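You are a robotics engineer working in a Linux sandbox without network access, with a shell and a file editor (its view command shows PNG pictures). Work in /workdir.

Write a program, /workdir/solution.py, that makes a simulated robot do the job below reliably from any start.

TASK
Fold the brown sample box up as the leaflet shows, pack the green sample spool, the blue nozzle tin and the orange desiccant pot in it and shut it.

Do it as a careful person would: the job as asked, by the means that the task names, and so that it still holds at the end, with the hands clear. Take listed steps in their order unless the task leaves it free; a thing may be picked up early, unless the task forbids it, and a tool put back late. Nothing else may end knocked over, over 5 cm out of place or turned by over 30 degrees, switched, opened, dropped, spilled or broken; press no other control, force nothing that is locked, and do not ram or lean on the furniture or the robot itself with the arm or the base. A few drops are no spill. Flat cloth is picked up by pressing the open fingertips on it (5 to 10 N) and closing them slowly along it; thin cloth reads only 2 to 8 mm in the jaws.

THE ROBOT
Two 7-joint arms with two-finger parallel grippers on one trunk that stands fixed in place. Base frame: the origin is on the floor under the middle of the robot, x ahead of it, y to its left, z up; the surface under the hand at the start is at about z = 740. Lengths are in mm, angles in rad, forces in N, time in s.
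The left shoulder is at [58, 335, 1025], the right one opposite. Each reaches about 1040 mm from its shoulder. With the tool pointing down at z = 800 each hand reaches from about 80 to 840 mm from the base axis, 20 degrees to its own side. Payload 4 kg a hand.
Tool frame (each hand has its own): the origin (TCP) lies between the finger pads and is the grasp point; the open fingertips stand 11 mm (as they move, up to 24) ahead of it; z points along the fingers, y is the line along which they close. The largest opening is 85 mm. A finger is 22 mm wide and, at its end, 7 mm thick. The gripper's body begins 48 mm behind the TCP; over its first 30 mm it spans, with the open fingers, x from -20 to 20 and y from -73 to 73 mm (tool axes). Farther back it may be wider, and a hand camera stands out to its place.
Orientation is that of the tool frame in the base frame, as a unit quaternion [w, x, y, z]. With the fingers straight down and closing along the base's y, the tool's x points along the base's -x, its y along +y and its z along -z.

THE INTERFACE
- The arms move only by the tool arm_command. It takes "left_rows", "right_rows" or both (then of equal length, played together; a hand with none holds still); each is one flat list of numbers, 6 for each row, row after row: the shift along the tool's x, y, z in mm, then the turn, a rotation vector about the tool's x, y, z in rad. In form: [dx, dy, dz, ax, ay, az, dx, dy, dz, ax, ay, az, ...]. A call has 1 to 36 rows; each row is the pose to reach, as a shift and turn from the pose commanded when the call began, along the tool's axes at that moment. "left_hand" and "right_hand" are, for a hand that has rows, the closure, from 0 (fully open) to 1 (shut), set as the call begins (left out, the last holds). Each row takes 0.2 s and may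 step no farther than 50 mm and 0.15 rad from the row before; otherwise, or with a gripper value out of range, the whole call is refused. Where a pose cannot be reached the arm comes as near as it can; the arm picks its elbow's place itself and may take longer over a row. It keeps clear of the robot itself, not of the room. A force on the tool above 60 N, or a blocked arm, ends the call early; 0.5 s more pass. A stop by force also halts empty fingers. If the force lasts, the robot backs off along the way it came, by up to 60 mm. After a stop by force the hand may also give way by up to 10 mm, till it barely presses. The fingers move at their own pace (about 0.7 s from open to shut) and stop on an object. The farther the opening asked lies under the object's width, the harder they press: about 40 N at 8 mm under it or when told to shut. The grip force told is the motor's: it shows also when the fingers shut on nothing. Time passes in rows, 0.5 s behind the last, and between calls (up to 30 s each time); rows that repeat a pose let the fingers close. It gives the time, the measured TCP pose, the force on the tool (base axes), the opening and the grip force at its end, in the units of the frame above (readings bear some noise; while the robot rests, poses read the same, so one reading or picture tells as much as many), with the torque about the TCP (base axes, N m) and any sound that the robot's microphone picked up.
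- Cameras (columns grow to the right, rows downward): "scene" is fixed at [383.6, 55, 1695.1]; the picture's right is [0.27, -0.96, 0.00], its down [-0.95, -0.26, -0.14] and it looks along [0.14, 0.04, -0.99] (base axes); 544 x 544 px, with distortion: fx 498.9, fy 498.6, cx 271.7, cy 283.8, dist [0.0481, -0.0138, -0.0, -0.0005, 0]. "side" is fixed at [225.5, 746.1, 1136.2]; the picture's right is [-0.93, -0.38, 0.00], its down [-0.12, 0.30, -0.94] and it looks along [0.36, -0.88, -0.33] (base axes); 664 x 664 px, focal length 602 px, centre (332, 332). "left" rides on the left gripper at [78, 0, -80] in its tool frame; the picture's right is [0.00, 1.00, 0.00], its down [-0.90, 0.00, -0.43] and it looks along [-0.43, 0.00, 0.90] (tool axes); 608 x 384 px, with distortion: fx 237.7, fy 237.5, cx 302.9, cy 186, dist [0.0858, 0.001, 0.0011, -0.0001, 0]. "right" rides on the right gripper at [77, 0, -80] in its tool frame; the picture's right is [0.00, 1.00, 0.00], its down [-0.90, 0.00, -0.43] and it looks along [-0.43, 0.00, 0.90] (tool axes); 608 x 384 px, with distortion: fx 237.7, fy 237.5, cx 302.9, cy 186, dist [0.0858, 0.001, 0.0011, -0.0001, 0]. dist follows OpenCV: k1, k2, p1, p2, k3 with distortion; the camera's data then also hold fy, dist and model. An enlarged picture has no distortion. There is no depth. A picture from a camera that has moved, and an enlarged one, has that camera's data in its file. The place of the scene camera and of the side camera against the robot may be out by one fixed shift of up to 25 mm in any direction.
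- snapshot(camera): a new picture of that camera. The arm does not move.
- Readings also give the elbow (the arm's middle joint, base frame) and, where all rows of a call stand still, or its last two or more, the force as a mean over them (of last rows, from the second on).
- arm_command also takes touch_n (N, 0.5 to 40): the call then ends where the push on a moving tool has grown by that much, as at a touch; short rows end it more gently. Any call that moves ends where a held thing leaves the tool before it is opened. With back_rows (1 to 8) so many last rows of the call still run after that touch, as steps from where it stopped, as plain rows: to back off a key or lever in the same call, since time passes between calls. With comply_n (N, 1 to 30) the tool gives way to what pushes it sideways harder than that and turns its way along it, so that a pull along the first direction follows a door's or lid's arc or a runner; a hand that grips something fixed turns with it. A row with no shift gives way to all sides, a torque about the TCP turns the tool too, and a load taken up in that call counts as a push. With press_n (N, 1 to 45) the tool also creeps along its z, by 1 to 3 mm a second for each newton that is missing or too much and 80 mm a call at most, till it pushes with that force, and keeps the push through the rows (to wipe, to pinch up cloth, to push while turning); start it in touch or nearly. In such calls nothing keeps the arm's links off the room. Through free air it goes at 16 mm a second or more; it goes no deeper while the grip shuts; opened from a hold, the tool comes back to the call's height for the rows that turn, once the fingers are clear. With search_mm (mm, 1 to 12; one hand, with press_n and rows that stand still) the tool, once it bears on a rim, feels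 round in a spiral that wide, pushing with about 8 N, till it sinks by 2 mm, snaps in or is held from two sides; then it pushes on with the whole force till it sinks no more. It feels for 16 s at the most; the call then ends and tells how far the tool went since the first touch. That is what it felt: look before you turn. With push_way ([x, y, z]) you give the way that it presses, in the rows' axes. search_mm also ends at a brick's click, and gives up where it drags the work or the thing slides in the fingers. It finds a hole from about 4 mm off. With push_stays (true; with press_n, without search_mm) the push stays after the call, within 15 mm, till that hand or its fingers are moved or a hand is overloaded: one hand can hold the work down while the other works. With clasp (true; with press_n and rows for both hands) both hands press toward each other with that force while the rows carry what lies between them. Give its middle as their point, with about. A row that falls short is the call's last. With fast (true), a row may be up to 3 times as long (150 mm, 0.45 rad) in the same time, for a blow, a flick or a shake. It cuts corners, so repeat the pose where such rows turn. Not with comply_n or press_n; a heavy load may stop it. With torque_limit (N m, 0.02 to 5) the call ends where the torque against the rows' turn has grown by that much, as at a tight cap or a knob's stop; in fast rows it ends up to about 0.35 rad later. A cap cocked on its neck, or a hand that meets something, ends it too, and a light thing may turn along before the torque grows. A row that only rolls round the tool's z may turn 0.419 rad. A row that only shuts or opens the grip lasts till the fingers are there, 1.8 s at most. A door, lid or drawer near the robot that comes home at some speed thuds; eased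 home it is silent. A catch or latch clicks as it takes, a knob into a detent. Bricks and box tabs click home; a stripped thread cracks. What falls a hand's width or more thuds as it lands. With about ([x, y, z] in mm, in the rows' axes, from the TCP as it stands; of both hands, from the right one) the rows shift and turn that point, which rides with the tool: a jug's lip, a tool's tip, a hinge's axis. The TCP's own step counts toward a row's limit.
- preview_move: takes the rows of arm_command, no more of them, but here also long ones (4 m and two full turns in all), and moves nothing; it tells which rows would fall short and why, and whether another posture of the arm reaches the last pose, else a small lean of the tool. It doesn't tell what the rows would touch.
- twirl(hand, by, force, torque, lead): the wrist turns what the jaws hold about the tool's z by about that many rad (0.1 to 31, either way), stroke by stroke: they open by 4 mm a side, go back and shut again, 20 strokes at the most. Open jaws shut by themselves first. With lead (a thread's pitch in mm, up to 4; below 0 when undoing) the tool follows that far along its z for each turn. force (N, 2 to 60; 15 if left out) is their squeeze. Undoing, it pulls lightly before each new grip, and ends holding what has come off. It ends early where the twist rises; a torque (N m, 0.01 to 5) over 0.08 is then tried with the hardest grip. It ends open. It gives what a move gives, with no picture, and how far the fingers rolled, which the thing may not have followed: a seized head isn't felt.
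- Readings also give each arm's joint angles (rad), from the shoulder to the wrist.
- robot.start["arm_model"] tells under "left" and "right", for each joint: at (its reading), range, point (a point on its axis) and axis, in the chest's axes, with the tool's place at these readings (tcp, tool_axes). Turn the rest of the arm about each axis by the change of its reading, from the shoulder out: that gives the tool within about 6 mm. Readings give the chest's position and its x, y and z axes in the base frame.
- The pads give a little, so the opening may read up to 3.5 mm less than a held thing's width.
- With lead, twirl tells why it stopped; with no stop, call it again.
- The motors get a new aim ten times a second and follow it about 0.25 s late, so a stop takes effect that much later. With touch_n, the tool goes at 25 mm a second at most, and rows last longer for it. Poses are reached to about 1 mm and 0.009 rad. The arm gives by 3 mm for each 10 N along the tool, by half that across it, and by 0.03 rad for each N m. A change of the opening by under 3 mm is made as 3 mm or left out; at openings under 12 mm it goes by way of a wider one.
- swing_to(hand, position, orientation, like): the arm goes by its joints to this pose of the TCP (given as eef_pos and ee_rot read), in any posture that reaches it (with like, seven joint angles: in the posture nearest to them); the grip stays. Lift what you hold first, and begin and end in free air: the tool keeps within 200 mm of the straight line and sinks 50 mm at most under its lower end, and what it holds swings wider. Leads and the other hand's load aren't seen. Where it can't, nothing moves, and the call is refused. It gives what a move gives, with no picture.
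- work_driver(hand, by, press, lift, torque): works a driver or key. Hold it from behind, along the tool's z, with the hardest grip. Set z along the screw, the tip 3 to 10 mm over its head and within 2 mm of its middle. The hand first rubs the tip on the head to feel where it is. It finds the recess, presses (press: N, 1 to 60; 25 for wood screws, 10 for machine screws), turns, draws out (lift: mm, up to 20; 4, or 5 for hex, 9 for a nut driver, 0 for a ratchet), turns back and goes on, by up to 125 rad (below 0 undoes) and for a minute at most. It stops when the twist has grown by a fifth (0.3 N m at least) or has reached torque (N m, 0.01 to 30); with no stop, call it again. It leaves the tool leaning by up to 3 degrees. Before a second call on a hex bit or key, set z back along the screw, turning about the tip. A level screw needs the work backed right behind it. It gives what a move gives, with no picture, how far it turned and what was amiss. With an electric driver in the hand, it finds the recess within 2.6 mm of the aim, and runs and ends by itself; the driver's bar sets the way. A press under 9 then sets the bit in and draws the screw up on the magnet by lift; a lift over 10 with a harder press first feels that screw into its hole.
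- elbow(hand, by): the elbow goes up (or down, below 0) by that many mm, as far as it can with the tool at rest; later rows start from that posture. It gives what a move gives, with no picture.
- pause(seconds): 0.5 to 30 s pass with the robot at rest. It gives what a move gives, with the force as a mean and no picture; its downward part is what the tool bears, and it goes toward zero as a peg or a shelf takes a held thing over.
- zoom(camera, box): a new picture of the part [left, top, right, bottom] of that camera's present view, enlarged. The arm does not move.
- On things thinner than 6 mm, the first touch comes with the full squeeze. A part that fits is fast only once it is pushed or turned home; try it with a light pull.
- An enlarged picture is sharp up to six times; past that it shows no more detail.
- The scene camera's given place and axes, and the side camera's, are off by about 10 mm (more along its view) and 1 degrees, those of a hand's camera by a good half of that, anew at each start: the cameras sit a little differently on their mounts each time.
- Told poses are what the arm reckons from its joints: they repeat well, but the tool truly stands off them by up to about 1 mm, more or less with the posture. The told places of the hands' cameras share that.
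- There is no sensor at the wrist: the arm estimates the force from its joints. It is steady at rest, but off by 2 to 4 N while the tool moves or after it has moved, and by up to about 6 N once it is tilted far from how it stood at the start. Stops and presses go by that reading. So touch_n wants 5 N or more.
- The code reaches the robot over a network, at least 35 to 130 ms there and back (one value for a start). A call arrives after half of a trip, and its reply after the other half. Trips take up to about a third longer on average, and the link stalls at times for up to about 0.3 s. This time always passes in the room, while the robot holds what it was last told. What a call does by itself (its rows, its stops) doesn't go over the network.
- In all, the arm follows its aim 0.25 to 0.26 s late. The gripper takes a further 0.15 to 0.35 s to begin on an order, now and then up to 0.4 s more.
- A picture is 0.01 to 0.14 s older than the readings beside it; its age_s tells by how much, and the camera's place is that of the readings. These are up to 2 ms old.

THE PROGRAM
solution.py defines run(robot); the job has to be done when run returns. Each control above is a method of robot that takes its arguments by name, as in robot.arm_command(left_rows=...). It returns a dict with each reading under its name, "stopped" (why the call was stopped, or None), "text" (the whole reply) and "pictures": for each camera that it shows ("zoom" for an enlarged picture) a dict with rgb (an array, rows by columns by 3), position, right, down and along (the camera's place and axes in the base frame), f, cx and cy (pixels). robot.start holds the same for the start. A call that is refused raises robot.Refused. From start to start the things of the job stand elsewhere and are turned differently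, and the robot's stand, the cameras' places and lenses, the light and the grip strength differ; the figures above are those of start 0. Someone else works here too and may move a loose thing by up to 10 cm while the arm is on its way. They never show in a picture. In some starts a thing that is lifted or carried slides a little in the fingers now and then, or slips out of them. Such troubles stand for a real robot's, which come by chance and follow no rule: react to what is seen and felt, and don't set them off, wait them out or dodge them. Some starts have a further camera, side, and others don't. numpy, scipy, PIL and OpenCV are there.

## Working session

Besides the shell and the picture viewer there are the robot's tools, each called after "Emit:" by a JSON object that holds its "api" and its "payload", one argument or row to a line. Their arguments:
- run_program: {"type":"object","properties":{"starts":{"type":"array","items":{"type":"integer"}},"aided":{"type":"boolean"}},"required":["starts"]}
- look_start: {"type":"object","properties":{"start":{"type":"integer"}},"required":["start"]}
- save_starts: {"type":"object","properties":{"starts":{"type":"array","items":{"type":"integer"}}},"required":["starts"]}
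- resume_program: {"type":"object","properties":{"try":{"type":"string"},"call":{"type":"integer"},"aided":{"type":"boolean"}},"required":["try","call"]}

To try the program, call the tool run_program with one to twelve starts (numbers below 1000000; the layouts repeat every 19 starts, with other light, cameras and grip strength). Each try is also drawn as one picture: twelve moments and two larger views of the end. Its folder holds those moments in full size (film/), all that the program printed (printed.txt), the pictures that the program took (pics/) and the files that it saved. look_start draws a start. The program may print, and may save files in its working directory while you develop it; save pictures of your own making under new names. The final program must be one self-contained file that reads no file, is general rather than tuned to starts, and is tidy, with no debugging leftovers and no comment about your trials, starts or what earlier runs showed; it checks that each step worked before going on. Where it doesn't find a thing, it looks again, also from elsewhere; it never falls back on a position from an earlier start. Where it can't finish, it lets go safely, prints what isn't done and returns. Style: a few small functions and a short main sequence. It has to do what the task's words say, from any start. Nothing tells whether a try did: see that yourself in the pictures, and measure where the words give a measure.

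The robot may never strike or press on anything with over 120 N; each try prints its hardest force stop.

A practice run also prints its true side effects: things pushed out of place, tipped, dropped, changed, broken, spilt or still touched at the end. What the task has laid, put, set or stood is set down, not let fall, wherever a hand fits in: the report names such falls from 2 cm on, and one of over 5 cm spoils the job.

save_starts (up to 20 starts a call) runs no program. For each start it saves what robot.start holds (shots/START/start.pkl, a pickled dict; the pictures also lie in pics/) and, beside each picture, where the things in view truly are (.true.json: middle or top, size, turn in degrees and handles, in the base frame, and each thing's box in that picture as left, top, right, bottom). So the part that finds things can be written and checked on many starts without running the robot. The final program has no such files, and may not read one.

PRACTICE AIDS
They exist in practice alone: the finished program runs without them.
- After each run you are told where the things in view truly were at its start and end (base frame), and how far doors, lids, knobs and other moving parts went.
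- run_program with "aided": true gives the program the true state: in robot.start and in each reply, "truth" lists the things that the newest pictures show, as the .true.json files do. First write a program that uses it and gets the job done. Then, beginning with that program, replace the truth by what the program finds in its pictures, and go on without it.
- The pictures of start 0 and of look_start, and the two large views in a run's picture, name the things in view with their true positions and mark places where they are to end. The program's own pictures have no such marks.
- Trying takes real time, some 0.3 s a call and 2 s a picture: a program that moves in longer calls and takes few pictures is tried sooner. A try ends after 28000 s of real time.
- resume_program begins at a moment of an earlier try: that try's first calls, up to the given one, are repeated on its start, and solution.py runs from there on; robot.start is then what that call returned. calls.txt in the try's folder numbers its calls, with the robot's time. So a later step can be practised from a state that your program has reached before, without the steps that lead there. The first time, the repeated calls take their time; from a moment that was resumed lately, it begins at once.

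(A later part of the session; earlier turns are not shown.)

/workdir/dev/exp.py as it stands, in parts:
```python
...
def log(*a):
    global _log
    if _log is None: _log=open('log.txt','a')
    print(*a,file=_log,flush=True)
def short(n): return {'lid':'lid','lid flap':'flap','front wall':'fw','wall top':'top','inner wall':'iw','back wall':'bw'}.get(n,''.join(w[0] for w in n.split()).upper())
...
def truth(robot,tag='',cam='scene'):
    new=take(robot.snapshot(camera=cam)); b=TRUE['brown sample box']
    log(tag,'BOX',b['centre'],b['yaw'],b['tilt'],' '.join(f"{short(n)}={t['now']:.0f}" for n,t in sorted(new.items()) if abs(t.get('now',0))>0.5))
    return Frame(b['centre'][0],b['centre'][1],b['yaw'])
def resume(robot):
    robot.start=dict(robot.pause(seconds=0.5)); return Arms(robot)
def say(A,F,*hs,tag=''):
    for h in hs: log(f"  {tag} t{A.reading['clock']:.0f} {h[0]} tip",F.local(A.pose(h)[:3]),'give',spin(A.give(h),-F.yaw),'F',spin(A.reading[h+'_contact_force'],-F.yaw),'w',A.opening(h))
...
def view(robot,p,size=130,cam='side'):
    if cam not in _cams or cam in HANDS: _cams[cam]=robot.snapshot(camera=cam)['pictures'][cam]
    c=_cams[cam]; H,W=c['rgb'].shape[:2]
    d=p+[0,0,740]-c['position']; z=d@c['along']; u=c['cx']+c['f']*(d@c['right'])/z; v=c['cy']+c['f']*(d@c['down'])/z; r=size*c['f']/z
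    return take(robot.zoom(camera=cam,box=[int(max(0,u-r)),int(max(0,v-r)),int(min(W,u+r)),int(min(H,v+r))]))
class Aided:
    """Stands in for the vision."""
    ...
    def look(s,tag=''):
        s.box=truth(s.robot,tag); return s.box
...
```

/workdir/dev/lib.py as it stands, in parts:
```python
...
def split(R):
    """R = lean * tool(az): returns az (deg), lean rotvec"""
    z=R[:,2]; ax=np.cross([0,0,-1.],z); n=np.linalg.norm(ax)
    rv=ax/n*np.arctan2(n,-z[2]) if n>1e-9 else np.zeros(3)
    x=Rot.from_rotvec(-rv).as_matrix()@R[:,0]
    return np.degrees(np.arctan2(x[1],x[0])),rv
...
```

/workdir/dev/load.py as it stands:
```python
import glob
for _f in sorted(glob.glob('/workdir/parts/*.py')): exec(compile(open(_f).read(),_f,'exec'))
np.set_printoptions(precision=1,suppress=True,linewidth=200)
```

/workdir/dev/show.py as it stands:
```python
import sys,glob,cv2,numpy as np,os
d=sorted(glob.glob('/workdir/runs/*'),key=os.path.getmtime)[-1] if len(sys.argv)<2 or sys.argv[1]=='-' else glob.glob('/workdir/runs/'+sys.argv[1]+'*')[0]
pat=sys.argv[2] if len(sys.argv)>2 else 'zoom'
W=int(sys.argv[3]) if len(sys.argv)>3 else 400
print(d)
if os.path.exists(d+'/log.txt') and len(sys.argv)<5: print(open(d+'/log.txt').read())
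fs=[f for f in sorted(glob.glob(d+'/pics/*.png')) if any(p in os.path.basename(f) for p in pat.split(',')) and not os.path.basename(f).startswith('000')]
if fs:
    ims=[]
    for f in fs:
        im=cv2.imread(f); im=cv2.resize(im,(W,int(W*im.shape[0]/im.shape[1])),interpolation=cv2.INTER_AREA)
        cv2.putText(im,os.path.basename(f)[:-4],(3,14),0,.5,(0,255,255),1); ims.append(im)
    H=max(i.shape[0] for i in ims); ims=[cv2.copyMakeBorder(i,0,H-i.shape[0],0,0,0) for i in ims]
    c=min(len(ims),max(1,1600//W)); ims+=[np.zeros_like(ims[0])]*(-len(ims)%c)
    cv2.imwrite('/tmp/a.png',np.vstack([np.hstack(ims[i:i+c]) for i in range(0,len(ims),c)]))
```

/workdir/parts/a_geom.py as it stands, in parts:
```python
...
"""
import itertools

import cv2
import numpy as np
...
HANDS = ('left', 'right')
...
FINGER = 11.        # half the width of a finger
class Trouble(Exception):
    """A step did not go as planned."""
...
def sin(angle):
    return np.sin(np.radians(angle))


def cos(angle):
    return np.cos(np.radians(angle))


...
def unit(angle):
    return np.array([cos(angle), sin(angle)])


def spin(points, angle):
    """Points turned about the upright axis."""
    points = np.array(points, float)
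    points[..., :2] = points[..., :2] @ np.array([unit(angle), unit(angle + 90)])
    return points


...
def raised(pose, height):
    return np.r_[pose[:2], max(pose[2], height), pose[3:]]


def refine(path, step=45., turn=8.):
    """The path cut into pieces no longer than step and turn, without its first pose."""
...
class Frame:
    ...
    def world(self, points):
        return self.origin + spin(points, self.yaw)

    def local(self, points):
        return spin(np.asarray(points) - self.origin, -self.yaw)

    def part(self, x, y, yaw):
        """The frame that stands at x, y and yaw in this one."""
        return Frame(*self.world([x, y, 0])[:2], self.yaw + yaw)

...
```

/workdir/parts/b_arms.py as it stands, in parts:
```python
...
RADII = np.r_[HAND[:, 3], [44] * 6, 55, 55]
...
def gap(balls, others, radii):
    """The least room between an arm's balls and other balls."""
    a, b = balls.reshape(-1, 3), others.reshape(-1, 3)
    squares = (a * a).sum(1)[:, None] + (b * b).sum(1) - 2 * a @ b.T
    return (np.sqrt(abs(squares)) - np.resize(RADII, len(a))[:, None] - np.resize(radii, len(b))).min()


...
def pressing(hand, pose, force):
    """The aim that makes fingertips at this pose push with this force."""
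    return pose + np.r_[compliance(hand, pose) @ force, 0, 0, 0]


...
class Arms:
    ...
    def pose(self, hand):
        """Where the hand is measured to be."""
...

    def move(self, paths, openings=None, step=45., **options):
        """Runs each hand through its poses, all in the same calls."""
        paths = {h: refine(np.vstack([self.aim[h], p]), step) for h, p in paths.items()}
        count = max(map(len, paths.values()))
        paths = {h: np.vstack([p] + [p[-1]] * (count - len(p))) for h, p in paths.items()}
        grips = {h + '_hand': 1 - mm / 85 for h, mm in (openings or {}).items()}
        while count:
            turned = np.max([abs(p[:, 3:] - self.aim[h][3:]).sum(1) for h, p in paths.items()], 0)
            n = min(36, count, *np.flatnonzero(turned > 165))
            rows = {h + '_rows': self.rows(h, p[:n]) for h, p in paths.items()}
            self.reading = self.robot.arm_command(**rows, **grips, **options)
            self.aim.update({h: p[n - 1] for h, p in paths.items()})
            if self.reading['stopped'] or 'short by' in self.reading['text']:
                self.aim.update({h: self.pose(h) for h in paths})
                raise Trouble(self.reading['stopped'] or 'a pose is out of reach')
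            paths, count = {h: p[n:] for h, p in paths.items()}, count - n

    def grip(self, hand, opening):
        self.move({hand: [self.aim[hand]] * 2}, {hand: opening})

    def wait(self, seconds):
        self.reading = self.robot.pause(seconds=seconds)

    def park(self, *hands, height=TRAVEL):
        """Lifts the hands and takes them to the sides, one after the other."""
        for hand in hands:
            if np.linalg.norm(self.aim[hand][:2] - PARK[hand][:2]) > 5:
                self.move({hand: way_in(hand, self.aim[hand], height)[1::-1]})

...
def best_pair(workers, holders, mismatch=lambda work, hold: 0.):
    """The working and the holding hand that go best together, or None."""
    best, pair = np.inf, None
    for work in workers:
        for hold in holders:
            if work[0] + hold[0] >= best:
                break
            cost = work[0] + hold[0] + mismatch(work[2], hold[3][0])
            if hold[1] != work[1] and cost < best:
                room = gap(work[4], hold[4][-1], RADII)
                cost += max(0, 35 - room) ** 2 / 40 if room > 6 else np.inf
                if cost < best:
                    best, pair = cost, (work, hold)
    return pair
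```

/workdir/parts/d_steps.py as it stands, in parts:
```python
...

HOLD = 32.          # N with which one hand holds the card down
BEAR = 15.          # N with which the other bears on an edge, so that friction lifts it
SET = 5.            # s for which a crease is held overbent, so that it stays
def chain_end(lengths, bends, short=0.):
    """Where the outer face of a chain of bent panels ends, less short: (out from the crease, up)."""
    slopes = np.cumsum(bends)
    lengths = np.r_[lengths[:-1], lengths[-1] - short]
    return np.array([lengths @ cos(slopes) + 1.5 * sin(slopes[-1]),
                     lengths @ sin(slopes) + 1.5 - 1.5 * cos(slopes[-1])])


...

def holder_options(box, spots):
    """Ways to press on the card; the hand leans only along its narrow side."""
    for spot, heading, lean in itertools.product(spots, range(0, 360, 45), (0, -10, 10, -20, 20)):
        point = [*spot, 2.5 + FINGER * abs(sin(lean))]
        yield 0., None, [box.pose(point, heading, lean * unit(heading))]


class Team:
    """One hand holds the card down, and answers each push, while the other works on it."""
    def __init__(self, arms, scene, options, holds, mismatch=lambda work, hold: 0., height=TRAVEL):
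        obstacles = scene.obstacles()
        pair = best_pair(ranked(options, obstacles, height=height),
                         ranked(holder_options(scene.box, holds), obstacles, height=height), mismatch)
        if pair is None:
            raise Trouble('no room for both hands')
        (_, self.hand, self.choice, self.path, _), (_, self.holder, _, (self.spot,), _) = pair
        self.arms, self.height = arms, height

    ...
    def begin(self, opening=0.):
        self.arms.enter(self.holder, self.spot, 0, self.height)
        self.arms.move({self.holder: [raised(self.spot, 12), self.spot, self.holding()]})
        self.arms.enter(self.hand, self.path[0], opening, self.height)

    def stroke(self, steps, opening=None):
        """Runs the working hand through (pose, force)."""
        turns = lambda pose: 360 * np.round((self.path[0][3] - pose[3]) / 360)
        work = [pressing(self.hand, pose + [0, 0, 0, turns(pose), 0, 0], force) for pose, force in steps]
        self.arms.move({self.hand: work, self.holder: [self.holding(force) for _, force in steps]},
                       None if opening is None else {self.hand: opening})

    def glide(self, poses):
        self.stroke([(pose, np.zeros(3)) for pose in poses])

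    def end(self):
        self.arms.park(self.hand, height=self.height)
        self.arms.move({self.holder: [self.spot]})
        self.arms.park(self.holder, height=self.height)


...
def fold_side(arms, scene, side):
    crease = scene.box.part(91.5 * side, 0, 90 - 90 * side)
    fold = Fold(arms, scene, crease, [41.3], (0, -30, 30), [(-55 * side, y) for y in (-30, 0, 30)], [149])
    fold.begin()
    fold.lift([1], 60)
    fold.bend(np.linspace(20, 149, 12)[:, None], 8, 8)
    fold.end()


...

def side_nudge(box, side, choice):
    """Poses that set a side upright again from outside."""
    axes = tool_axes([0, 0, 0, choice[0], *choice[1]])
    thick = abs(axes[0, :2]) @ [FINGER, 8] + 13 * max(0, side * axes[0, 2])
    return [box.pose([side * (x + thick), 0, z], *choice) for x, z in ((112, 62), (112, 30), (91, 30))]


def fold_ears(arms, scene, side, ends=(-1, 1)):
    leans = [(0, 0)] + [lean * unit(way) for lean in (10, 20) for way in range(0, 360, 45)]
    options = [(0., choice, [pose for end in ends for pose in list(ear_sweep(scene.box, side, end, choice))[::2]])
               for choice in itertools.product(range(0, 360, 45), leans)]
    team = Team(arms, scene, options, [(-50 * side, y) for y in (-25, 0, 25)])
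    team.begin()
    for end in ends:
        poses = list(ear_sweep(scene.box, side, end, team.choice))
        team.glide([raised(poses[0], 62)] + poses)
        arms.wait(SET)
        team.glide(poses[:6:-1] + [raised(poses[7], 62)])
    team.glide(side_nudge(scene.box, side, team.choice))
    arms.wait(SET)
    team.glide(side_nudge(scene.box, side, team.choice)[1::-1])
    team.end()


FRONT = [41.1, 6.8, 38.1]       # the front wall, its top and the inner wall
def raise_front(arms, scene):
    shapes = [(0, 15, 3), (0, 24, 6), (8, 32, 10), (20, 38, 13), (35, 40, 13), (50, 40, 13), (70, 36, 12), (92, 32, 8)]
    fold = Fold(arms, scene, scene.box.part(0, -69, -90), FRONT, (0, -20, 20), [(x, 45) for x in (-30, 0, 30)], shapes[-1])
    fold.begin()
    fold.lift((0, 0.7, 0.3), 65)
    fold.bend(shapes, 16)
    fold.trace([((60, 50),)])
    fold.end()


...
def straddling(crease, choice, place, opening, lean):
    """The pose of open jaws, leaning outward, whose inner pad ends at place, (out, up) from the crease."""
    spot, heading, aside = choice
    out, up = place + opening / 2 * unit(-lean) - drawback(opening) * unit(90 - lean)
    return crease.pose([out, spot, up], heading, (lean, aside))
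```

Emit:
{"api": "resume_program", "payload": {
  "try": "038_start10",
  "call": 35,
  "aided": true
}}

```text
start 10: the program ran to its end; ended at 238 s after 54 calls; force stops 0; side effects: none; picture: runs/042_start10/film.png
truly, at the start (base frame, mm): brown sample box middle [417.0, 4.0, 741.0], turned -88.0 degrees; green sample spool middle [490.0, 235.0, 752.0], turned 70.0 degrees; brown sample box inside top [419.0, 4.0, 743.0], turned -88.0 degrees; blue nozzle tin middle [339.0, -200.0, 750.0], turned 106.0 degrees; orange desiccant pot middle [449.0, -205.0, 754.0], turned -25.0 degrees; brown sample box left back ear middle [502.0, 119.0, 741.0], turned to 0.0 degrees (shut 90.0, open 0.0); brown sample box left lid wing middle [590.0, 112.0, 741.0], turned to 0.0 degrees (shut 90.0, open 0.0); brown sample box left side middle [413.0, 116.0, 741.0], turned to 0.0 degrees (shut 90.0, open 0.0); brown sample box right back ear middle [510.0, -105.0, 741.0], turned to 0.0 degrees (shut 90.0, open 0.0); brown sample box back wall middle [507.0, 7.0, 741.0], turned to -0.0 degrees (shut 90.0, open 0.0); brown sample box lid middle [591.0, 10.0, 741.0], turned to -0.0 degrees (shut 90.0, open 0.0); brown sample box right side middle [421.0, -108.0, 741.0], turned to 0.0 degrees (shut 90.0, open 0.0); brown sample box right lid wing middle [597.0, -92.0, 741.0], turned to 0.0 degrees (shut 90.0, open 0.0); brown sample box lid flap middle [671.0, 13.0, 741.0], turned to 0.0 degrees (shut 90.0, open 0.0); brown sample box right front ear middle [329.0, -111.0, 741.0], turned to -0.0 degrees (shut 90.0, open 0.0); brown sample box left front ear middle [322.0, 113.0, 741.0], turned to -0.0 degrees (shut 90.0, open 0.0)
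truly, at the end (base frame, mm): brown sample box middle [414.0, 4.0, 741.0], turned -88.0 degrees; green sample spool middle [490.0, 235.0, 752.0], turned 70.0 degrees; brown sample box inside top [415.0, 4.0, 743.0], turned -88.0 degrees; blue nozzle tin middle [339.0, -200.0, 750.0], turned 106.0 degrees; orange desiccant pot middle [449.0, -205.0, 754.0], turned -25.0 degrees; yellow cloth middle [512.0, 529.0, 758.0], its own corners [[441.0, 600.0, 743.0], [511.0, 522.0, 743.0], [637.0, 484.0, 743.0], [444.0, 516.0, 743.0]], 25% lying open; planet carrier middle [569.0, -546.0, 758.0], turned -81.0 degrees; brown sample box left side middle [410.0, 98.0, 762.0], turned to 82.4 degrees (shut 90.0, open 0.0); brown sample box right side middle [417.0, -91.0, 762.0], turned to 80.5 degrees (shut 90.0, open 0.0); ring gear middle [529.0, -672.0, 754.0], turned -108.0 degrees; brown sample box left front ear middle [341.0, 71.0, 765.0], turned to 80.8 degrees (shut 90.0, open 0.0); brown sample box right front ear middle [346.0, -68.0, 766.0], turned to 78.6 degrees (shut 90.0, open 0.0); brown sample box left back ear middle [480.0, 78.0, 765.0], turned to 81.2 degrees (shut 90.0, open 0.0); brown sample box right back ear middle [485.0, -65.0, 765.0], turned to 82.7 degrees (shut 90.0, open 0.0); brown sample box left lid wing middle [587.0, 113.0, 742.0], turned to -0.0 degrees (shut 90.0, open 0.0); brown sample box inner wall middle [311.0, 0.0, 798.0], turned to 5.1 degrees (shut 90.0, open 0.0)
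truly, parts that move: brown sample box left back ear turns from 90 (shut) to 0 (open) degrees: 0 at the start, -12.1 to 139.9 on the way, 81.2 at the end; brown sample box left lid wing turns from 90 (shut) to 0 (open) degrees: 0 at the start, 0 to 0 on the way, -0 at the end; brown sample box left side turns from 90 (shut) to 0 (open) degrees: 0 at the start, 0 to 92.2 on the way, 82.4 at the end; brown sample box right back ear turns from 90 (shut) to 0 (open) degrees: 0 at the start, -12.4 to 144 on the way, 82.7 at the end; brown sample box back wall turns from 90 (shut) to 0 (open) degrees: -0 at the start, -0 to 0.5 on the way, 0.1 at the end; brown sample box lid turns from 90 (shut) to 0 (open) degrees: -0 at the start, -0.5 to -0 on the way, -0.1 at the end; brown sample box right side turns from 90 (shut) to 0 (open) degrees: 0 at the start, 0 to 92.3 on the way, 80.5 at the end; brown sample box right lid wing turns from 90 (shut) to 0 (open) degrees: 0 at the start, 0 to 0 on the way, -0 at the end
```

```bash
cd /workdir && python dev/show.py - none 400; tail -2 $(ls -d runs/* | tail -1)/calls.txt
```

```text
/workdir/runs/042_start10
 BOX [416.0, 4.0, 741.0] -88.0 0 LBE=-12 LFE=-12 LS=85 RBE=-12 RFE=-12 RS=85
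ears BOX [416.0, 4.0, 741.0] -88.0 0 LBE=-12 LFE=-12 LS=85 RBE=83 RFE=78 RS=86
ears BOX [416.0, 4.0, 741.0] -88.0 0 LBE=81 LFE=81 LS=85 RBE=83 RFE=78 RS=86
front BOX [414.0, 4.0, 741.0] -88.0 0 iw=5 LBE=81 LFE=81 LS=82 RBE=83 RFE=79 RS=80

88 237.9 s snapshot
89 238.1 s zoom
```

```bash
cd /workdir && python - <<'EOF'
s=open('/workdir/parts/d_steps.py').read()
a=s.index("def side_nudge"); b=s.index("def fold_ears")
s=s[:a]+s[b:]
s=s.replace('''    team.glide(side_nudge(scene.box, side, team.choice))
    arms.wait(SET)
    team.glide(side_nudge(scene.box, side, team.choice)[1::-1])
''','')
open('/workdir/parts/d_steps.py','w').write(s)
s=open('/workdir/parts/b_arms.py').read()
s=s.replace('''            if self.reading['stopped'] or 'short by' in self.reading['text']:
''','''            if self.reading['stopped'] or 'short by' in self.reading['text']:
''')
open('/workdir/parts/b_arms.py','w').write(s)
EOF
cat > solution.py <<'EOF'
import sys; sys.path.insert(0,'/workdir/dev')
from exp import *
def run(robot):
    A=resume(robot); S=Aided(robot); F=S.box; C=F.part(0,-69,-90)
    def step(ch,b,lean,w,f):
        s=sum(b); p=chain_end(FRONT,b,9)+7*np.clip((180-lean-s)/15,0,1)*unit(-lean)
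        w=w or (1.5-p[0])/cos(lean)
        return straddling(C,ch,p,w,lean),spin([f[0],0,f[1]],C.yaw),w
    W=44
    stages=[[((30,24,7),25,W,(0,0)),((49,24,7),25,W,(-2,0)),((70,34,11),25,W,(-2,-1)),((88,35,10),25,W,(-2,-3))],
      [((88,40,22),25,W,(0,-5))],[((88,48,40),25,W,(0,-7))],
      [((90,55,52),25,0,(0,-8))],[((90,62,63),25,0,(0,-8))],[((90,70,70),22,0,(0,-8))],[((90,78,76),15,0,(0,-8))],[((90,85,83),7,0,(0,-10))],[((90,90,90),0,0,(0,-15))]]
    T=Team(A,S,[(0,ch,[step(ch,*st[i])[0] for st,i in ((stages[0],0),(stages[2],0),(stages[-1],0))]) for ch in ((0,90,0),(0,-90,0))],[(x,50) for x in (-30,0,30)],height=110)
    log(T.hand,T.choice,F.local(T.spot[:3]),T.spot[3:]); T.begin(W); h=T.hand
    def show(tag): say(A,F,h); log('   grip',A.reading[h+'_gripper_force'],[l for l in A.reading['text'].split('\n') if 'ound' in l or 'click' in l]); truth(robot,tag); view(robot,F.world([0,-69,30]),100)
    for st in stages:
        r=[step(T.choice,*x) for x in st]; w=r[-1][2]
        try: T.stroke([x[:2] for x in r+r[-1:]*2],w)
        except Trouble as e: log(e)
        show(f'{st[-1]} w{w:.0f}')
    for w,z in ((0,12),(0,6)):
        try: T.stroke([(C.pose([-3.4,0,z],T.choice[1]),[0,0,-25])]*3,w)
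        except Trouble as e: log(e)
        show(f'w{w} z{z}')
    log(list(A.reading))
    T.stroke([(C.pose([-3.4,0,12],T.choice[1]),[0,0,0])]*3,24); show('open')
    try: T.end()
    except Trouble: log(A.reading['text'][:900])
    S.look()
EOF
```

```text
(no output)
```

Emit:
{"api": "resume_program", "payload": {
  "try": "042_start10",
  "call": 88,
  "aided": true
}}

```text
start 10: the program ran to its end; ended at 283 s after 47 calls; force stops 0; side effects: none; picture: runs/043_start10/film.png
truly, at the start (base frame, mm): brown sample box middle [417.0, 4.0, 741.0], turned -88.0 degrees; green sample spool middle [490.0, 235.0, 752.0], turned 70.0 degrees; brown sample box inside top [419.0, 4.0, 743.0], turned -88.0 degrees; blue nozzle tin middle [339.0, -200.0, 750.0], turned 106.0 degrees; orange desiccant pot middle [449.0, -205.0, 754.0], turned -25.0 degrees; brown sample box left back ear middle [502.0, 119.0, 741.0], turned to 0.0 degrees (shut 90.0, open 0.0); brown sample box left lid wing middle [590.0, 112.0, 741.0], turned to 0.0 degrees (shut 90.0, open 0.0); brown sample box left side middle [413.0, 116.0, 741.0], turned to 0.0 degrees (shut 90.0, open 0.0); brown sample box right back ear middle [510.0, -105.0, 741.0], turned to 0.0 degrees (shut 90.0, open 0.0); brown sample box back wall middle [507.0, 7.0, 741.0], turned to -0.0 degrees (shut 90.0, open 0.0); brown sample box lid middle [591.0, 10.0, 741.0], turned to -0.0 degrees (shut 90.0, open 0.0); brown sample box right side middle [421.0, -108.0, 741.0], turned to 0.0 degrees (shut 90.0, open 0.0); brown sample box right lid wing middle [597.0, -92.0, 741.0], turned to 0.0 degrees (shut 90.0, open 0.0); brown sample box lid flap middle [671.0, 13.0, 741.0],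 turned to 0.0 degrees (shut 90.0, open 0.0); brown sample box right front ear middle [329.0, -111.0, 741.0], turned to -0.0 degrees (shut 90.0, open 0.0); brown sample box left front ear middle [322.0, 113.0, 741.0], turned to -0.0 degrees (shut 90.0, open 0.0)
truly, at the end (base frame, mm): brown sample box middle [412.0, 4.0, 741.0], turned -88.0 degrees; green sample spool middle [490.0, 235.0, 752.0], turned 70.0 degrees; brown sample box inside top [413.0, 4.0, 743.0], turned -88.0 degrees; blue nozzle tin middle [339.0, -200.0, 750.0], turned 106.0 degrees; orange desiccant pot middle [449.0, -205.0, 754.0], turned -25.0 degrees; yellow cloth middle [512.0, 529.0, 758.0], its own corners [[441.0, 600.0, 743.0], [511.0, 522.0, 743.0], [637.0, 484.0, 743.0], [444.0, 516.0, 743.0]], 25% lying open; planet carrier middle [569.0, -546.0, 758.0], turned -81.0 degrees; brown sample box left side middle [408.0, 97.0, 762.0], turned to 85.2 degrees (shut 90.0, open 0.0); brown sample box right side middle [415.0, -89.0, 762.0], turned to 85.2 degrees (shut 90.0, open 0.0); ring gear middle [529.0, -672.0, 754.0], turned -108.0 degrees; brown sample box left front ear middle [341.0, 69.0, 764.0], turned to 83.3 degrees (shut 90.0, open 0.0); brown sample box left back ear middle [479.0, 76.0, 764.0], turned to 81.1 degrees (shut 90.0, open 0.0); brown sample box right back ear middle [483.0, -64.0, 764.0], turned to 82.6 degrees (shut 90.0, open 0.0); brown sample box left lid wing middle [585.0, 112.0, 742.0], turned to -0.0 degrees (shut 90.0, open 0.0); brown sample box inner wall middle [335.0, 1.0, 790.0], turned to 68.6 degrees (shut 90.0, open 0.0); brown sample box wall top middle [317.0, 1.0, 777.0], turned to 32.1 degrees (shut 90.0, open 0.0)
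truly, parts that move: brown sample box left back ear turns from 90 (shut) to 0 (open) degrees: 0 at the start, -12.1 to 139.9 on the way, 81.1 at the end; brown sample box left lid wing turns from 90 (shut) to 0 (open) degrees: 0 at the start, 0 to 0 on the way, -0 at the end; brown sample box left side turns from 90 (shut) to 0 (open) degrees: 0 at the start, 0 to 92.2 on the way, 85.2 at the end; brown sample box right back ear turns from 90 (shut) to 0 (open) degrees: 0 at the start, -12.4 to 144 on the way, 82.6 at the end; brown sample box back wall turns from 90 (shut) to 0 (open) degrees: -0 at the start, -0 to 1.5 on the way, 0.6 at the end; brown sample box lid turns from 90 (shut) to 0 (open) degrees: -0 at the start, -0.9 to -0 on the way, -0.7 at the end; brown sample box right side turns from 90 (shut) to 0 (open) degrees: 0 at the start, 0 to 92.3 on the way, 85.2 at the end; brown sample box right lid wing turns from 90 (shut) to 0 (open) degrees: 0 at the start, 0 to 0 on the way, -0 at the end
```

```bash
cd /workdir && python dev/show.py - zoom 400; tail -2 $(ls -d runs/* | tail -1)/calls.txt
```

```text
/workdir/runs/043_start10
 BOX [414.0, 4.0, 741.0] -88.0 0 iw=5 LBE=81 LFE=81 LS=82 RBE=83 RFE=79 RS=80
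right (0, -90, 0) [-30.   50.    4.4] [ 2.  10.   0.3]
   t256 r tip [  1.2 -73.   55.3] give [ 0.9 -0.6  0. ] F [ 0.1 -2.8  1.9] w 43.5
   grip 0.0 []
((88, 35, 10), 25, 44, (-2, -3)) w44 BOX [414.0, 4.0, 741.0] -88.0 0 fw=91 iw=7 LBE=81 LFE=94 LS=81 RBE=83 RFE=95 RS=79 top=31
   t257 r tip [  1.3 -63.9  49.8] give [ 0.5 -0.5  0.4] F [ 0.9 -4.4  3.8] w 43.9
   grip 0.0 []
((88, 40, 22), 25, 44, (0, -5)) w44 BOX [414.0, 4.0, 741.0] -88.0 0 fw=92 iw=11 LBE=81 LFE=101 LS=80 RBE=83 RS=79 top=43
   t259 r tip [  1.  -55.5  41.2] give [-0.   0.7  4.6] F [ 0.8 -1.7 10.3] w 46.2
   grip 2.4 []
((88, 48, 40), 25, 44, (0, -7)) w44 BOX [414.0, 4.0, 741.0] -88.0 0 fw=92 iw=26 LBE=81 LFE=103 LS=80 RBE=83 RS=80 top=48
   t261 r tip [  1.3 -51.5  32.5] give [0.1 1.5 6. ] F [ 1.1 -3.4 14.4] w 42.8
   grip 4.5 []
((90, 55, 52), 25, 0, (0, -8)) w39 BOX [414.0, 4.0, 741.0] -88.0 0 fw=92 iw=63 LBE=81 LFE=98 LS=81 RBE=83 RS=81 top=40
stopped in row 3 (right hand): the held thing left the tool; the commanded pose is now the measured one
   t263 r tip [  0.9 -53.7  22.4] give [0. 0. 0.] F [-2.  -0.7  6.3] w 36.7
   grip 1.3 []
((90, 62, 63), 25, 0, (0, -8)) w36 BOX [414.0, 4.0, 741.0] -88.0 0 fw=90 iw=78 LBE=81 LFE=92 LS=84 RBE=83 RS=84 top=44
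   t265 r tip [  1.1 -55.3  16.3] give [-0.1  1.8  2.3] F [1.  0.1 8.5] w 31.3
   grip 1.9 []
((90, 70, 70), 22, 0, (0, -8)) w30 BOX [414.0, 4.0, 741.0] -88.0 0 fw=90 iw=92 LBE=81 LFE=92 LS=84 RBE=83 RS=84 top=46
   t266 r tip [  1.1 -58.4  14.4] give [-0.1  1.8  2.6] F [ 0.8  0.3 10. ] w 24.8
   grip 4.4 []
((90, 78, 76), 15, 0, (0, -8)) w23 BOX [414.0, 4.0, 741.0] -88.0 0 fw=88 iw=103 LBE=81 LFE=89 LS=85 RBE=83 RS=85 top=48
   t269 r tip [  1.  -62.2  11.1] give [-0.5  1.6  1.7] F [-1.3  3.5  7. ] w 16.7
   grip 2.9 []
((90, 85, 83), 7, 0, (0, -10)) w16 BOX [414.0, 4.0, 741.0] -88.0 0 fw=89 iw=112 LBE=81 LFE=90 LS=87 RBE=83 RS=87 top=55
stopped in row 2 (right hand): the held thing left the tool; the commanded pose is now the measured one
   t270 r tip [  2.4 -66.1   7.4] give [0. 0. 0.] F [ 0.8 -0.4  1. ] w 15.0
   grip 2.0 []
((90, 90, 90), 0, 0, (0, -15)) w10 BOX [412.0, 4.0, 742.0] -88.0 0 fw=90 iw=121 LBE=81 LFE=90 LS=87 RBE=83 RS=87 top=53
   t272 r tip [  2.1 -67.4   5.4] give [-1.7  1.7  6.6] F [ 0.1 -0.8 15.4] w 9.2
   grip 16.0 []
w0 z12 BOX [412.0, 4.0, 741.0] -88.0 0 fw=91 iw=120 LBE=81 LFE=90 LS=87 RBE=83 RS=87 top=59
   t273 r tip [  1.6 -67.6   3.1] give [-2.1  1.5 10.3] F [ 1.   0.6 22.1] w 9.2
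   grip 15.1 []
w0 z6 BOX [412.0, 4.0, 741.0] -88.0 0 fw=91 iw=119 LBE=81 LFE=90 LS=88 RBE=83 RS=88 top=60
['stopped', 'text', 'clock', 'left_eef_pos', 'left_ee_rot', 'left_contact_force', 'left_mean force', 'left_torque', 'left_gripper_width', 'left_gripper_force', 'left_joint angles', 'left_elbow', 'right_eef_pos', 'right_ee_rot', 'right_contact_force', 'right_mean force', 'right_torque', 'right_gripper_width', 'right_gripper_force', 'right_joint angles', 'right_elbow', "left joints allow a turn about the tool's z of", "right joints allow a turn about the tool's z of", 'chest position', 'chest axes', 'truth', 'pictures']
   t275 r tip [ -0.4 -64.3  12.3] give [-0.4  1.3  0.3] F [-0.5  2.   1.8] w 24.8
   grip 1.0 []
open BOX [412.0, 4.0, 741.0] -88.0 0 bw=2 fw=89 iw=110 LBE=81 LFE=89 LS=87 lid=-1 RBE=83 RS=87 top=50
 BOX [412.0, 4.0, 741.0] -88.0 0 iw=69 LBE=81 LFE=83 LS=85 RBE=83 RS=85 top=32

134 283.3 s arm_command
135 283.4 s snapshot
```

View /tmp/a.png

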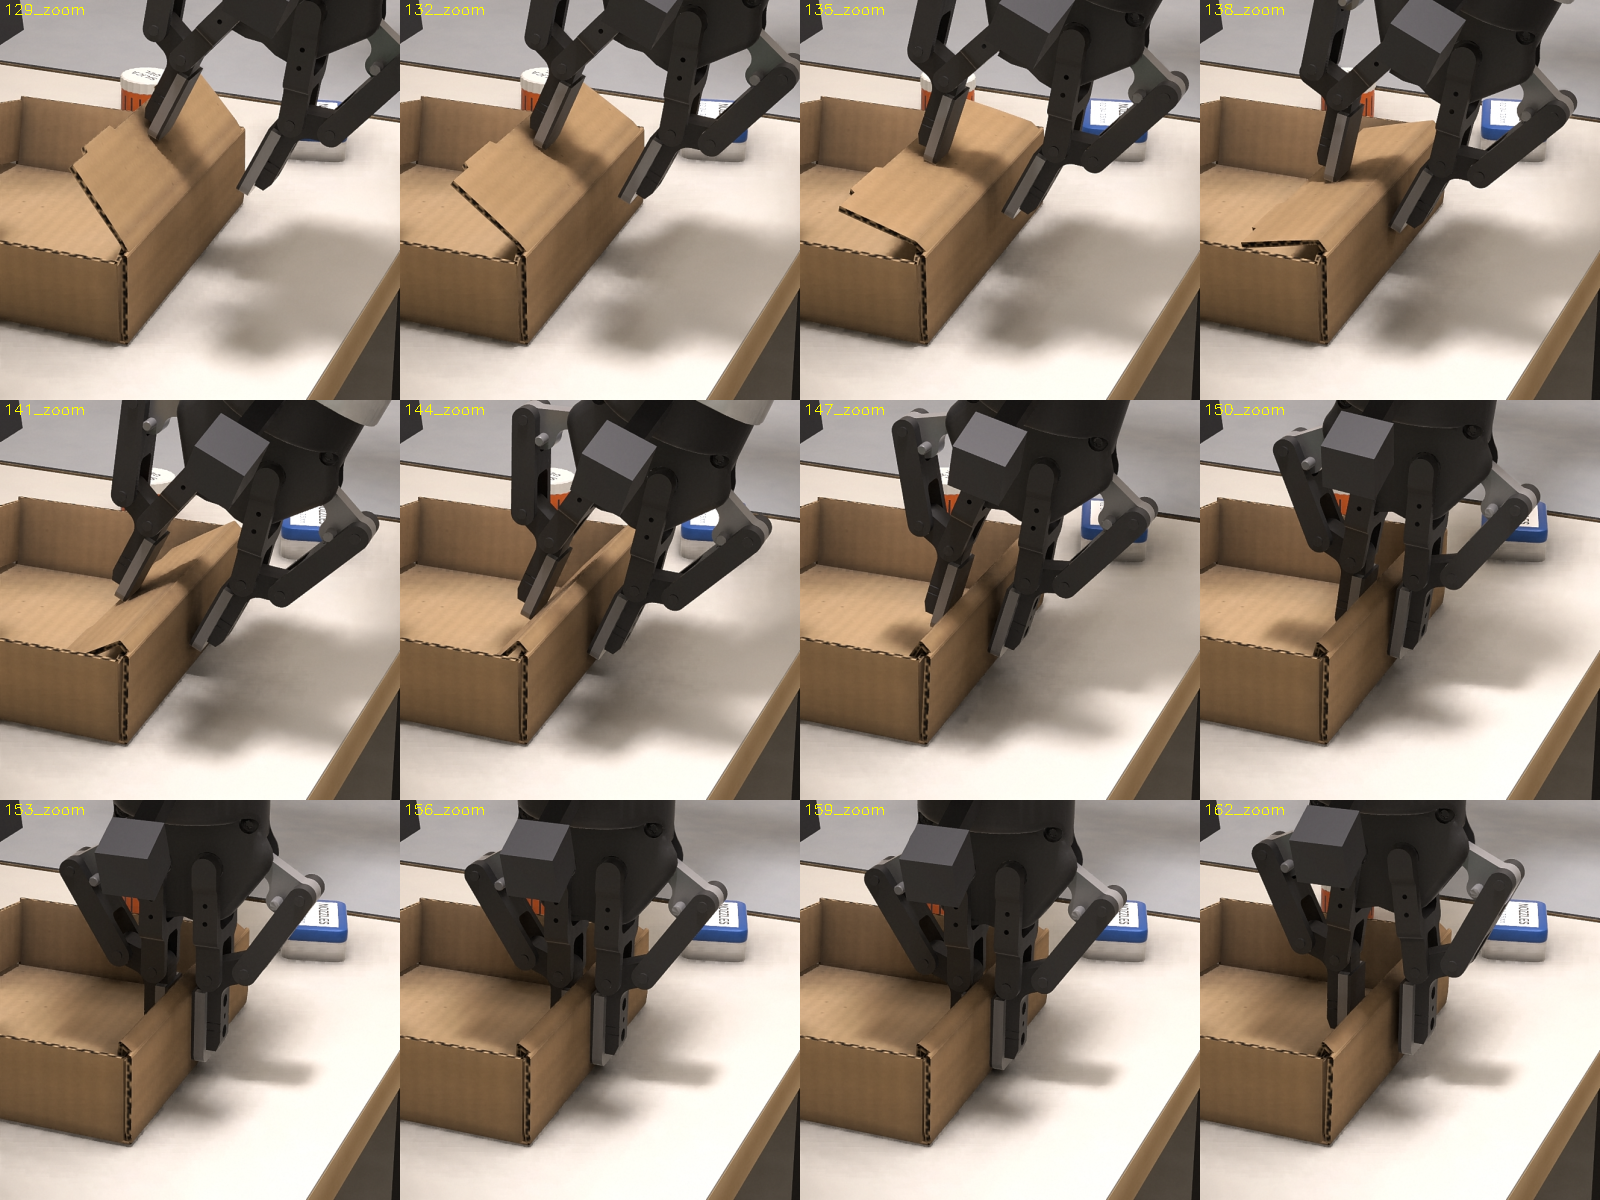

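```bash
cd /workdir && python - <<'EOF'
s=open('/workdir/parts/b_arms.py').read()
a=s.index("    def move(self"); b=s.index("    def grip(self")
s=s[:a]+'''    def move(self, paths, openings=None, step=45., carrying=False, **options):
        """Runs each hand through its poses, all in the same calls."""
        paths = {h: refine(np.vstack([self.aim[h], p]), step) for h, p in paths.items()}
        count = max(map(len, paths.values()))
        paths = {h: np.vstack([p] + [p[-1]] * (count - len(p))) for h, p in paths.items()}
        grips = {h + '_hand': 1 - mm / 85 for h, mm in (openings or {}).items()}
        while count:
            turned = np.max([abs(p[:, 3:] - self.aim[h][3:]).sum(1) for h, p in paths.items()], 0)
            n = min(36, count, *np.flatnonzero(turned > 165))
            rows = {h + '_rows': self.rows(h, p[:n]) for h, p in paths.items()}
            self.reading = self.robot.arm_command(**rows, **grips, **options)
            self.aim.update({h: p[n - 1] for h, p in paths.items()})
            stop = self.reading['stopped'] or ''
            if stop or 'short by' in self.reading['text']:
                self.aim.update({h: self.pose(h) for h in paths})
                if carrying or 'left the tool' not in stop:
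                    raise Trouble(stop or 'a pose is out of reach')
                done = int(re.search(r'row (\\d+)', stop)[1]) - 1
                return self.move({h: p[done:] for h, p in paths.items()}, openings, step, **options)
            paths, count = {h: p[n:] for h, p in paths.items()}, count - n

'''+s[b:]
s=s.replace("gap(work[4], hold[4][-1], RADII)","gap(work[4], hold[4][-len(hold[3]):], RADII)")
open('/workdir/parts/b_arms.py','w').write(s)
s=open('/workdir/parts/a_geom.py').read()
s=s.replace("import itertools\n","import itertools\nimport re\n")
open('/workdir/parts/a_geom.py','w').write(s)
s=open('/workdir/parts/d_steps.py').read()
s=s.replace('''def holder_options(box, spots):
    """Ways to press on the card; the hand leans only along its narrow side."""
    for spot, heading, lean in itertools.product(spots, range(0, 360, 45), (0, -10, 10, -20, 20)):
        point = [*spot, 2.5 + FINGER * abs(sin(lean))]
        yield 0., None, [box.pose(point, heading, lean * unit(heading))]
''','''def holder_options(box, spots):
    """Ways to press on the card, at one or more points each; the hand leans only along its narrow side."""
    for spot, heading, lean in itertools.product(spots, range(0, 360, 45), (0, -10, 10, -20, 20)):
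        points = np.atleast_2d(spot) + [0, 0, FINGER * abs(sin(lean))]
        yield 0., None, [box.pose(point, heading, lean * unit(heading)) for point in points]
''')
s=s.replace("(_, self.holder, _, (self.spot,), _) = pair","(_, self.holder, _, (self.spot, *self.later), _) = pair")
s=s.replace("[(-55 * side, y) for","[(-55 * side, y, FLOOR) for").replace("[(-50 * side, y) for","[(-50 * side, y, FLOOR) for").replace("[(x, 45) for","[(x, 45, FLOOR) for")
s=s.replace("HOLD = 32. ","FLOOR = 2.5         # the height at which fingertips bear on flat card\nHOLD = 32. ")
s+='''

# Bends of the front's three creases, the hand's lean and its downward push, as the inner wall is rolled in.
ROLL = [[((30, 24, 7), 25, 0), ((49, 24, 7), 25, 0), ((70, 34, 11), 25, 1), ((86, 35, 10), 25, 3),
         ((86, 42, 24), 25, 5), ((87, 48, 42), 25, 7)],
        [((90, 48, 60), 25, 8)], [((90, 48, 80), 25, 8)], [((90, 50, 92), 22, 8)], [((90, 52, 103), 15, 7)],
        [((90, 56, 112), 7, 5)]]


def rolling(crease, choice, bends, lean, force):
    """The pose, force and opening that hold the front's panels in this shape."""
    place = chain_end(FRONT, bends, 9) + 7 * np.clip((180 - lean - sum(bends)) / 15, 0, 1) * unit(-lean)
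    opening = 44 if sum(bends) < 180 else (1.5 - place[0]) / cos(lean)
    return straddling(crease, choice, place, opening, lean), [0, 0, -force], opening


def lock_front(arms, scene):
    """One hand rolls the inner wall over the ears and pinches it; the other then presses its tabs home."""
    crease = scene.box.part(0, -69, -90)
    options = [(0., choice, [rolling(crease, choice, *ROLL[i][0])[0] for i in (0, 1, -1)])
               for choice in itertools.product((-35, 35), (-90, 90), (0, -10, 10))]
    holds = [[(x / 2, 45, FLOOR), (x, -64, 44)] for x in (-72, 72)]
    team = Team(arms, scene, options, holds, height=110)
    team.begin(44)
    for stage in ROLL:
        steps = [rolling(crease, team.choice, *shape) for shape in stage]
        team.stroke([step[:2] for step in steps + steps[-1:] * 2], steps[-1][2])
    pinch = straddling(crease, team.choice, np.array([-8.5, 12]), 10, 0)
    team.stroke([(pinch, [0, 0, -3])] * 3, 10)
    ridge, = team.later
    arms.move({team.holder: [team.spot, raised(team.spot, 62), raised(ridge, 62), raised(ridge, 50)]})
    return team, ridge, pinch
'''
open('/workdir/parts/d_steps.py','w').write(s)
EOF
cat > solution.py <<'EOF'
import sys; sys.path.insert(0,'/workdir/dev')
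from exp import *
def run(robot):
    A=resume(robot); S=Aided(robot); F=S.box
    ac=robot.arm_command
    class R:
        def __getattr__(s,n): return getattr(robot,n)
        def arm_command(s,**k):
            r=ac(**k)
            if r['stopped']: log('STOP',r['stopped'],[(r[h+'_contact_force']) for h in HANDS])
            return r
    A.robot=R()
    T,ridge,pinch=lock_front(A,S); h,g=T.hand,T.holder
    log(T.hand,T.choice,F.local(T.spot[:3]),T.spot[3:])
    def show(tag): say(A,F,h,g); log('   grip',A.reading[h+'_gripper_force'],[l for l in A.reading['text'].split('\n') if 'ound' in l or 'click' in l]); truth(robot,tag); log({short(n):v['now'] for n,v in view(robot,F.world([0,-69,30]),110).items() if 'wall' in n})
    show('pinched')
    for f in (0,10,20,30,40):
        A.move({g:[pressing(g,ridge,[0,0,-f])]*3}); show(f'press {f}')
    A.move({g:[ridge,raised(ridge,62)]}); show('off')
    A.grip(h,24); show('open')
    A.park(g,h,height=110)
    S.look()
EOF
```

```text
(no output)
```

Emit:
{"api": "resume_program", "payload": {
  "try": "042_start10",
  "call": 88,
  "aided": true
}}

```text
start 10: the program ran to its end; ended at 291 s after 43 calls; force stops 0; side effects: gb carrier was pushed out of place; kit box front is still touched; kit box inner is still touched; picture: runs/044_start10/film.png
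truly, at the start (base frame, mm): brown sample box middle [417.0, 4.0, 741.0], turned -88.0 degrees; green sample spool middle [490.0, 235.0, 752.0], turned 70.0 degrees; brown sample box inside top [419.0, 4.0, 743.0], turned -88.0 degrees; blue nozzle tin middle [339.0, -200.0, 750.0], turned 106.0 degrees; orange desiccant pot middle [449.0, -205.0, 754.0], turned -25.0 degrees; brown sample box left back ear middle [502.0, 119.0, 741.0], turned to 0.0 degrees (shut 90.0, open 0.0); brown sample box left lid wing middle [590.0, 112.0, 741.0], turned to 0.0 degrees (shut 90.0, open 0.0); brown sample box left side middle [413.0, 116.0, 741.0], turned to 0.0 degrees (shut 90.0, open 0.0); brown sample box right back ear middle [510.0, -105.0, 741.0], turned to 0.0 degrees (shut 90.0, open 0.0); brown sample box back wall middle [507.0, 7.0, 741.0], turned to -0.0 degrees (shut 90.0, open 0.0); brown sample box lid middle [591.0, 10.0, 741.0], turned to -0.0 degrees (shut 90.0, open 0.0); brown sample box right side middle [421.0, -108.0, 741.0], turned to 0.0 degrees (shut 90.0, open 0.0); brown sample box right lid wing middle [597.0, -92.0, 741.0], turned to 0.0 degrees (shut 90.0, open 0.0); brown sample box lid flap middle [671.0, 13.0, 741.0], turned to 0.0 degrees (shut 90.0, open 0.0); brown sample box right front ear middle [329.0, -111.0, 741.0], turned to -0.0 degrees (shut 90.0, open 0.0); brown sample box left front ear middle [322.0, 113.0, 741.0], turned to -0.0 degrees (shut 90.0, open 0.0)
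truly, at the end (base frame, mm): brown sample box middle [406.0, -400.0, 861.0], turned -124.0 degrees; green sample spool middle [490.0, 235.0, 752.0], turned 70.0 degrees; brown sample box inside top [408.0, -401.0, 862.0], turned -124.0 degrees; blue nozzle tin middle [339.0, -200.0, 750.0], turned 106.0 degrees; orange desiccant pot middle [449.0, -205.0, 754.0], turned -25.0 degrees; brown sample box right front ear middle [331.0, -421.0, 917.0], turned to 89.2 degrees (shut 90.0, open 0.0); brown sample box wall top middle [375.0, -368.0, 930.0], turned to 50.3 degrees (shut 90.0, open 0.0); brown sample box inner wall middle [380.0, -374.0, 911.0], turned to 96.1 degrees (shut 90.0, open 0.0); brown sample box front wall middle [364.0, -364.0, 910.0], turned to 86.1 degrees (shut 90.0, open 0.0); brown sample box right side middle [364.0, -478.0, 892.0], turned to 87.9 degrees (shut 90.0, open 0.0); brown sample box left front ear middle [405.0, -312.0, 900.0], turned to 89.2 degrees (shut 90.0, open 0.0); brown sample box right back ear middle [426.0, -497.0, 860.0], turned to 82.5 degrees (shut 90.0, open 0.0); brown sample box left side middle [466.0, -327.0, 868.0], turned to 87.9 degrees (shut 90.0, open 0.0); brown sample box back wall middle [471.0, -449.0, 823.0], turned to 0.8 degrees (shut 90.0, open 0.0); brown sample box left back ear middle [503.0, -384.0, 842.0], turned to 80.9 degrees (shut 90.0, open 0.0); brown sample box lid middle [532.0, -496.0, 789.0], turned to 1.2 degrees (shut 90.0, open 0.0)
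truly, parts that move: brown sample box left back ear turns from 90 (shut) to 0 (open) degrees: 0 at the start, 0 to 81.2 on the way, 80.9 at the end; brown sample box left lid wing turns from 90 (shut) to 0 (open) degrees: 0 at the start, 0 to 0 on the way, -0 at the end; brown sample box left side turns from 90 (shut) to 0 (open) degrees: 0 at the start, 0 to 88 on the way, 87.9 at the end; brown sample box right back ear turns from 90 (shut) to 0 (open) degrees: 0 at the start, 0 to 82.7 on the way, 82.5 at the end; brown sample box back wall turns from 90 (shut) to 0 (open) degrees: -0 at the start, -0.6 to 0.8 on the way, 0.8 at the end; brown sample box lid turns from 90 (shut) to 0 (open) degrees: -0 at the start, -0.1 to 1.2 on the way, 1.2 at the end; brown sample box right side turns from 90 (shut) to 0 (open) degrees: 0 at the start, 0 to 88 on the way, 87.9 at the end; brown sample box right lid wing turns from 90 (shut) to 0 (open) degrees: 0 at the start, 0 to 0 on the way, -0 at the end
```

```bash
cd /workdir && python dev/show.py - zoom 400; tail -2 $(ls -d runs/* | tail -1)/calls.txt
```

```text
/workdir/runs/044_start10
 BOX [414.0, 4.0, 741.0] -88.0 0 iw=5 LBE=81 LFE=81 LS=82 RBE=83 RFE=79 RS=80
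STOP stopped in row 3 (right hand): the held thing left the tool; the commanded pose is now the measured one [[0.0, 0.8, 5.7], [-3.2, 0.1, 4.8]]
STOP stopped in row 3 (right hand): the held thing left the tool; the commanded pose is now the measured one [[0.4, 0.3, 4.4], [0.9, -0.4, 1.4]]
STOP stopped in row 1 (right hand): the held thing left the tool; the commanded pose is now the measured one [[-0.4, -1.1, 6.1], [1.2, 1.7, 1.9]]
right (35, 90, 0) [-36.   45.    6.3] [47.  13.6 14.6]
   t274 r tip [ 35.1 -65.5  10.5] give [-0.3  0.4 -0.3] F [-0.2  0.3  1.9] w 11.2
   t274 l tip [-70.4 -63.2  49.2] give [ 1.6  0.8 -0.8] F [0.8 0.9 1. ] w 0.0
   grip 3.6 []
pinched BOX [413.0, 5.0, 742.0] -88.0 0 fw=90 iw=119 LBE=81 LFE=90 LS=87 RBE=83 RFE=90 RS=87 top=56
{'iw': 119.4, 'top': 56.3, 'fw': 90.5, 'bw': -0.0}
   t276 r tip [ 35.1 -65.5  10.5] give [-0.3  0.4 -0.3] F [-0.3  0.3  2. ] w 11.2
   t276 l tip [-70.2 -63.   47.2] give [ 1.8  1.  -0.5] F [2.1 1.6 3.7] w 0.0
   grip 3.6 []
press 0 BOX [413.0, 5.0, 741.0] -88.0 0 fw=90 iw=119 LBE=81 LFE=90 LS=87 RBE=83 RS=87 top=56
{'iw': 119.4, 'top': 56.3, 'fw': 90.5, 'bw': -0.0}
   t277 r tip [ 35.2 -65.7  10.5] give [-0.2  0.3 -0.3] F [-0.4  0.3  2. ] w 11.2
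   t277 l tip [-70.2 -63.1  46.4] give [2.7 2.6 3.6] F [ 2.4  2.9 11.2] w 0.0
   grip 3.3 []
press 10 BOX [413.0, 5.0, 742.0] -88.0 0 fw=90 iw=119 LBE=81 LFE=90 LS=87 RBE=83 RS=87 top=57
{'iw': 119.4, 'top': 56.6, 'fw': 90.5, 'bw': -0.2}
   t279 r tip [ 35.2 -66.   10.4] give [-0.3 -0.  -0.4] F [-0.5 -0.7  1.7] w 10.5
   t279 l tip [-70.2 -63.1  45.1] give [3.6 4.3 7.1] F [ 1.9  3.5 19.8] w 0.0
   grip 2.0 []
press 20 BOX [413.0, 5.0, 742.0] -88.0 0 bw=-1 fw=90 iw=110 LBE=81 LFE=90 LS=88 RBE=83 RS=88 top=68
{'top': 68.5, 'iw': 109.5, 'fw': 89.8, 'bw': -0.6}
   t280 r tip [ 35.2 -66.   10.4] give [-0.3 -0.  -0.4] F [-0.5 -0.6  1.5] w 10.5
   t280 l tip [-70.2 -62.9  44.6] give [ 4.5  6.2 11.5] F [ 2.2  3.8 30.1] w 0.0
   grip 2.4 []
press 30 BOX [413.0, 5.0, 741.0] -88.0 0 fw=90 iw=108 LBE=81 LFE=90 LS=88 RBE=83 RS=88 top=71
{'top': 70.6, 'iw': 107.5, 'fw': 89.7, 'bw': -0.1}
   t282 r tip [ 35.1 -65.9  10.4] give [-0.3 -0.  -0.4] F [-0.5 -0.3  1.3] w 10.5
   t282 l tip [-70.2 -62.7  44.6] give [ 5.3  8.  16.3] F [ 1.3  4.  41.8] w 0.0
   grip 2.6 []
press 40 BOX [413.0, 5.0, 741.0] -88.0 0 fw=90 iw=108 LBE=81 LFE=90 LS=88 RBE=83 RS=88 top=71
{'top': 70.6, 'iw': 107.5, 'fw': 89.7, 'bw': -0.1}
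   t283 r tip [ 35.2 -65.3  10.6] give [-0.2  0.6 -0.2] F [-0.2  0.3  2.2] w 10.9
   t283 l tip [-70.2 -63.6  60.6] give [ 1.8  0.4 -1.4] F [0.1 0.6 1.5] w 0.0
   grip 2.4 []
off BOX [414.0, 6.0, 742.0] -88.0 0 fw=90 iw=109 LBE=81 LFE=90 LS=88 RBE=83 RS=88 top=69
{'top': 68.9, 'iw': 108.8, 'fw': 89.8, 'bw': -0.1}
   t285 r tip [ 35.  -65.1  11.2] give [-0.4  0.8  0.4] F [0.6 2.6 4. ] w 24.8
   t285 l tip [-70.2 -63.7  60.6] give [ 1.8  0.3 -1.4] F [0.1 0.7 1.4] w 0.0
   grip 1.3 []
open BOX [408.0, 5.0, 741.0] -88.0 0 fw=88 iw=100 LBE=81 LFE=89 LS=88 RBE=83 RS=88 top=56
{'iw': 100.2, 'top': 55.9, 'fw': 87.6, 'bw': 0.0}
 BOX [406.0, -400.0, 862.0] -124.0 27 bw=1 fw=86 iw=96 LBE=81 LFE=89 LS=88 lid=1 RBE=82 RS=88 top=50

130 290.9 s arm_command
131 291.0 s snapshot
```

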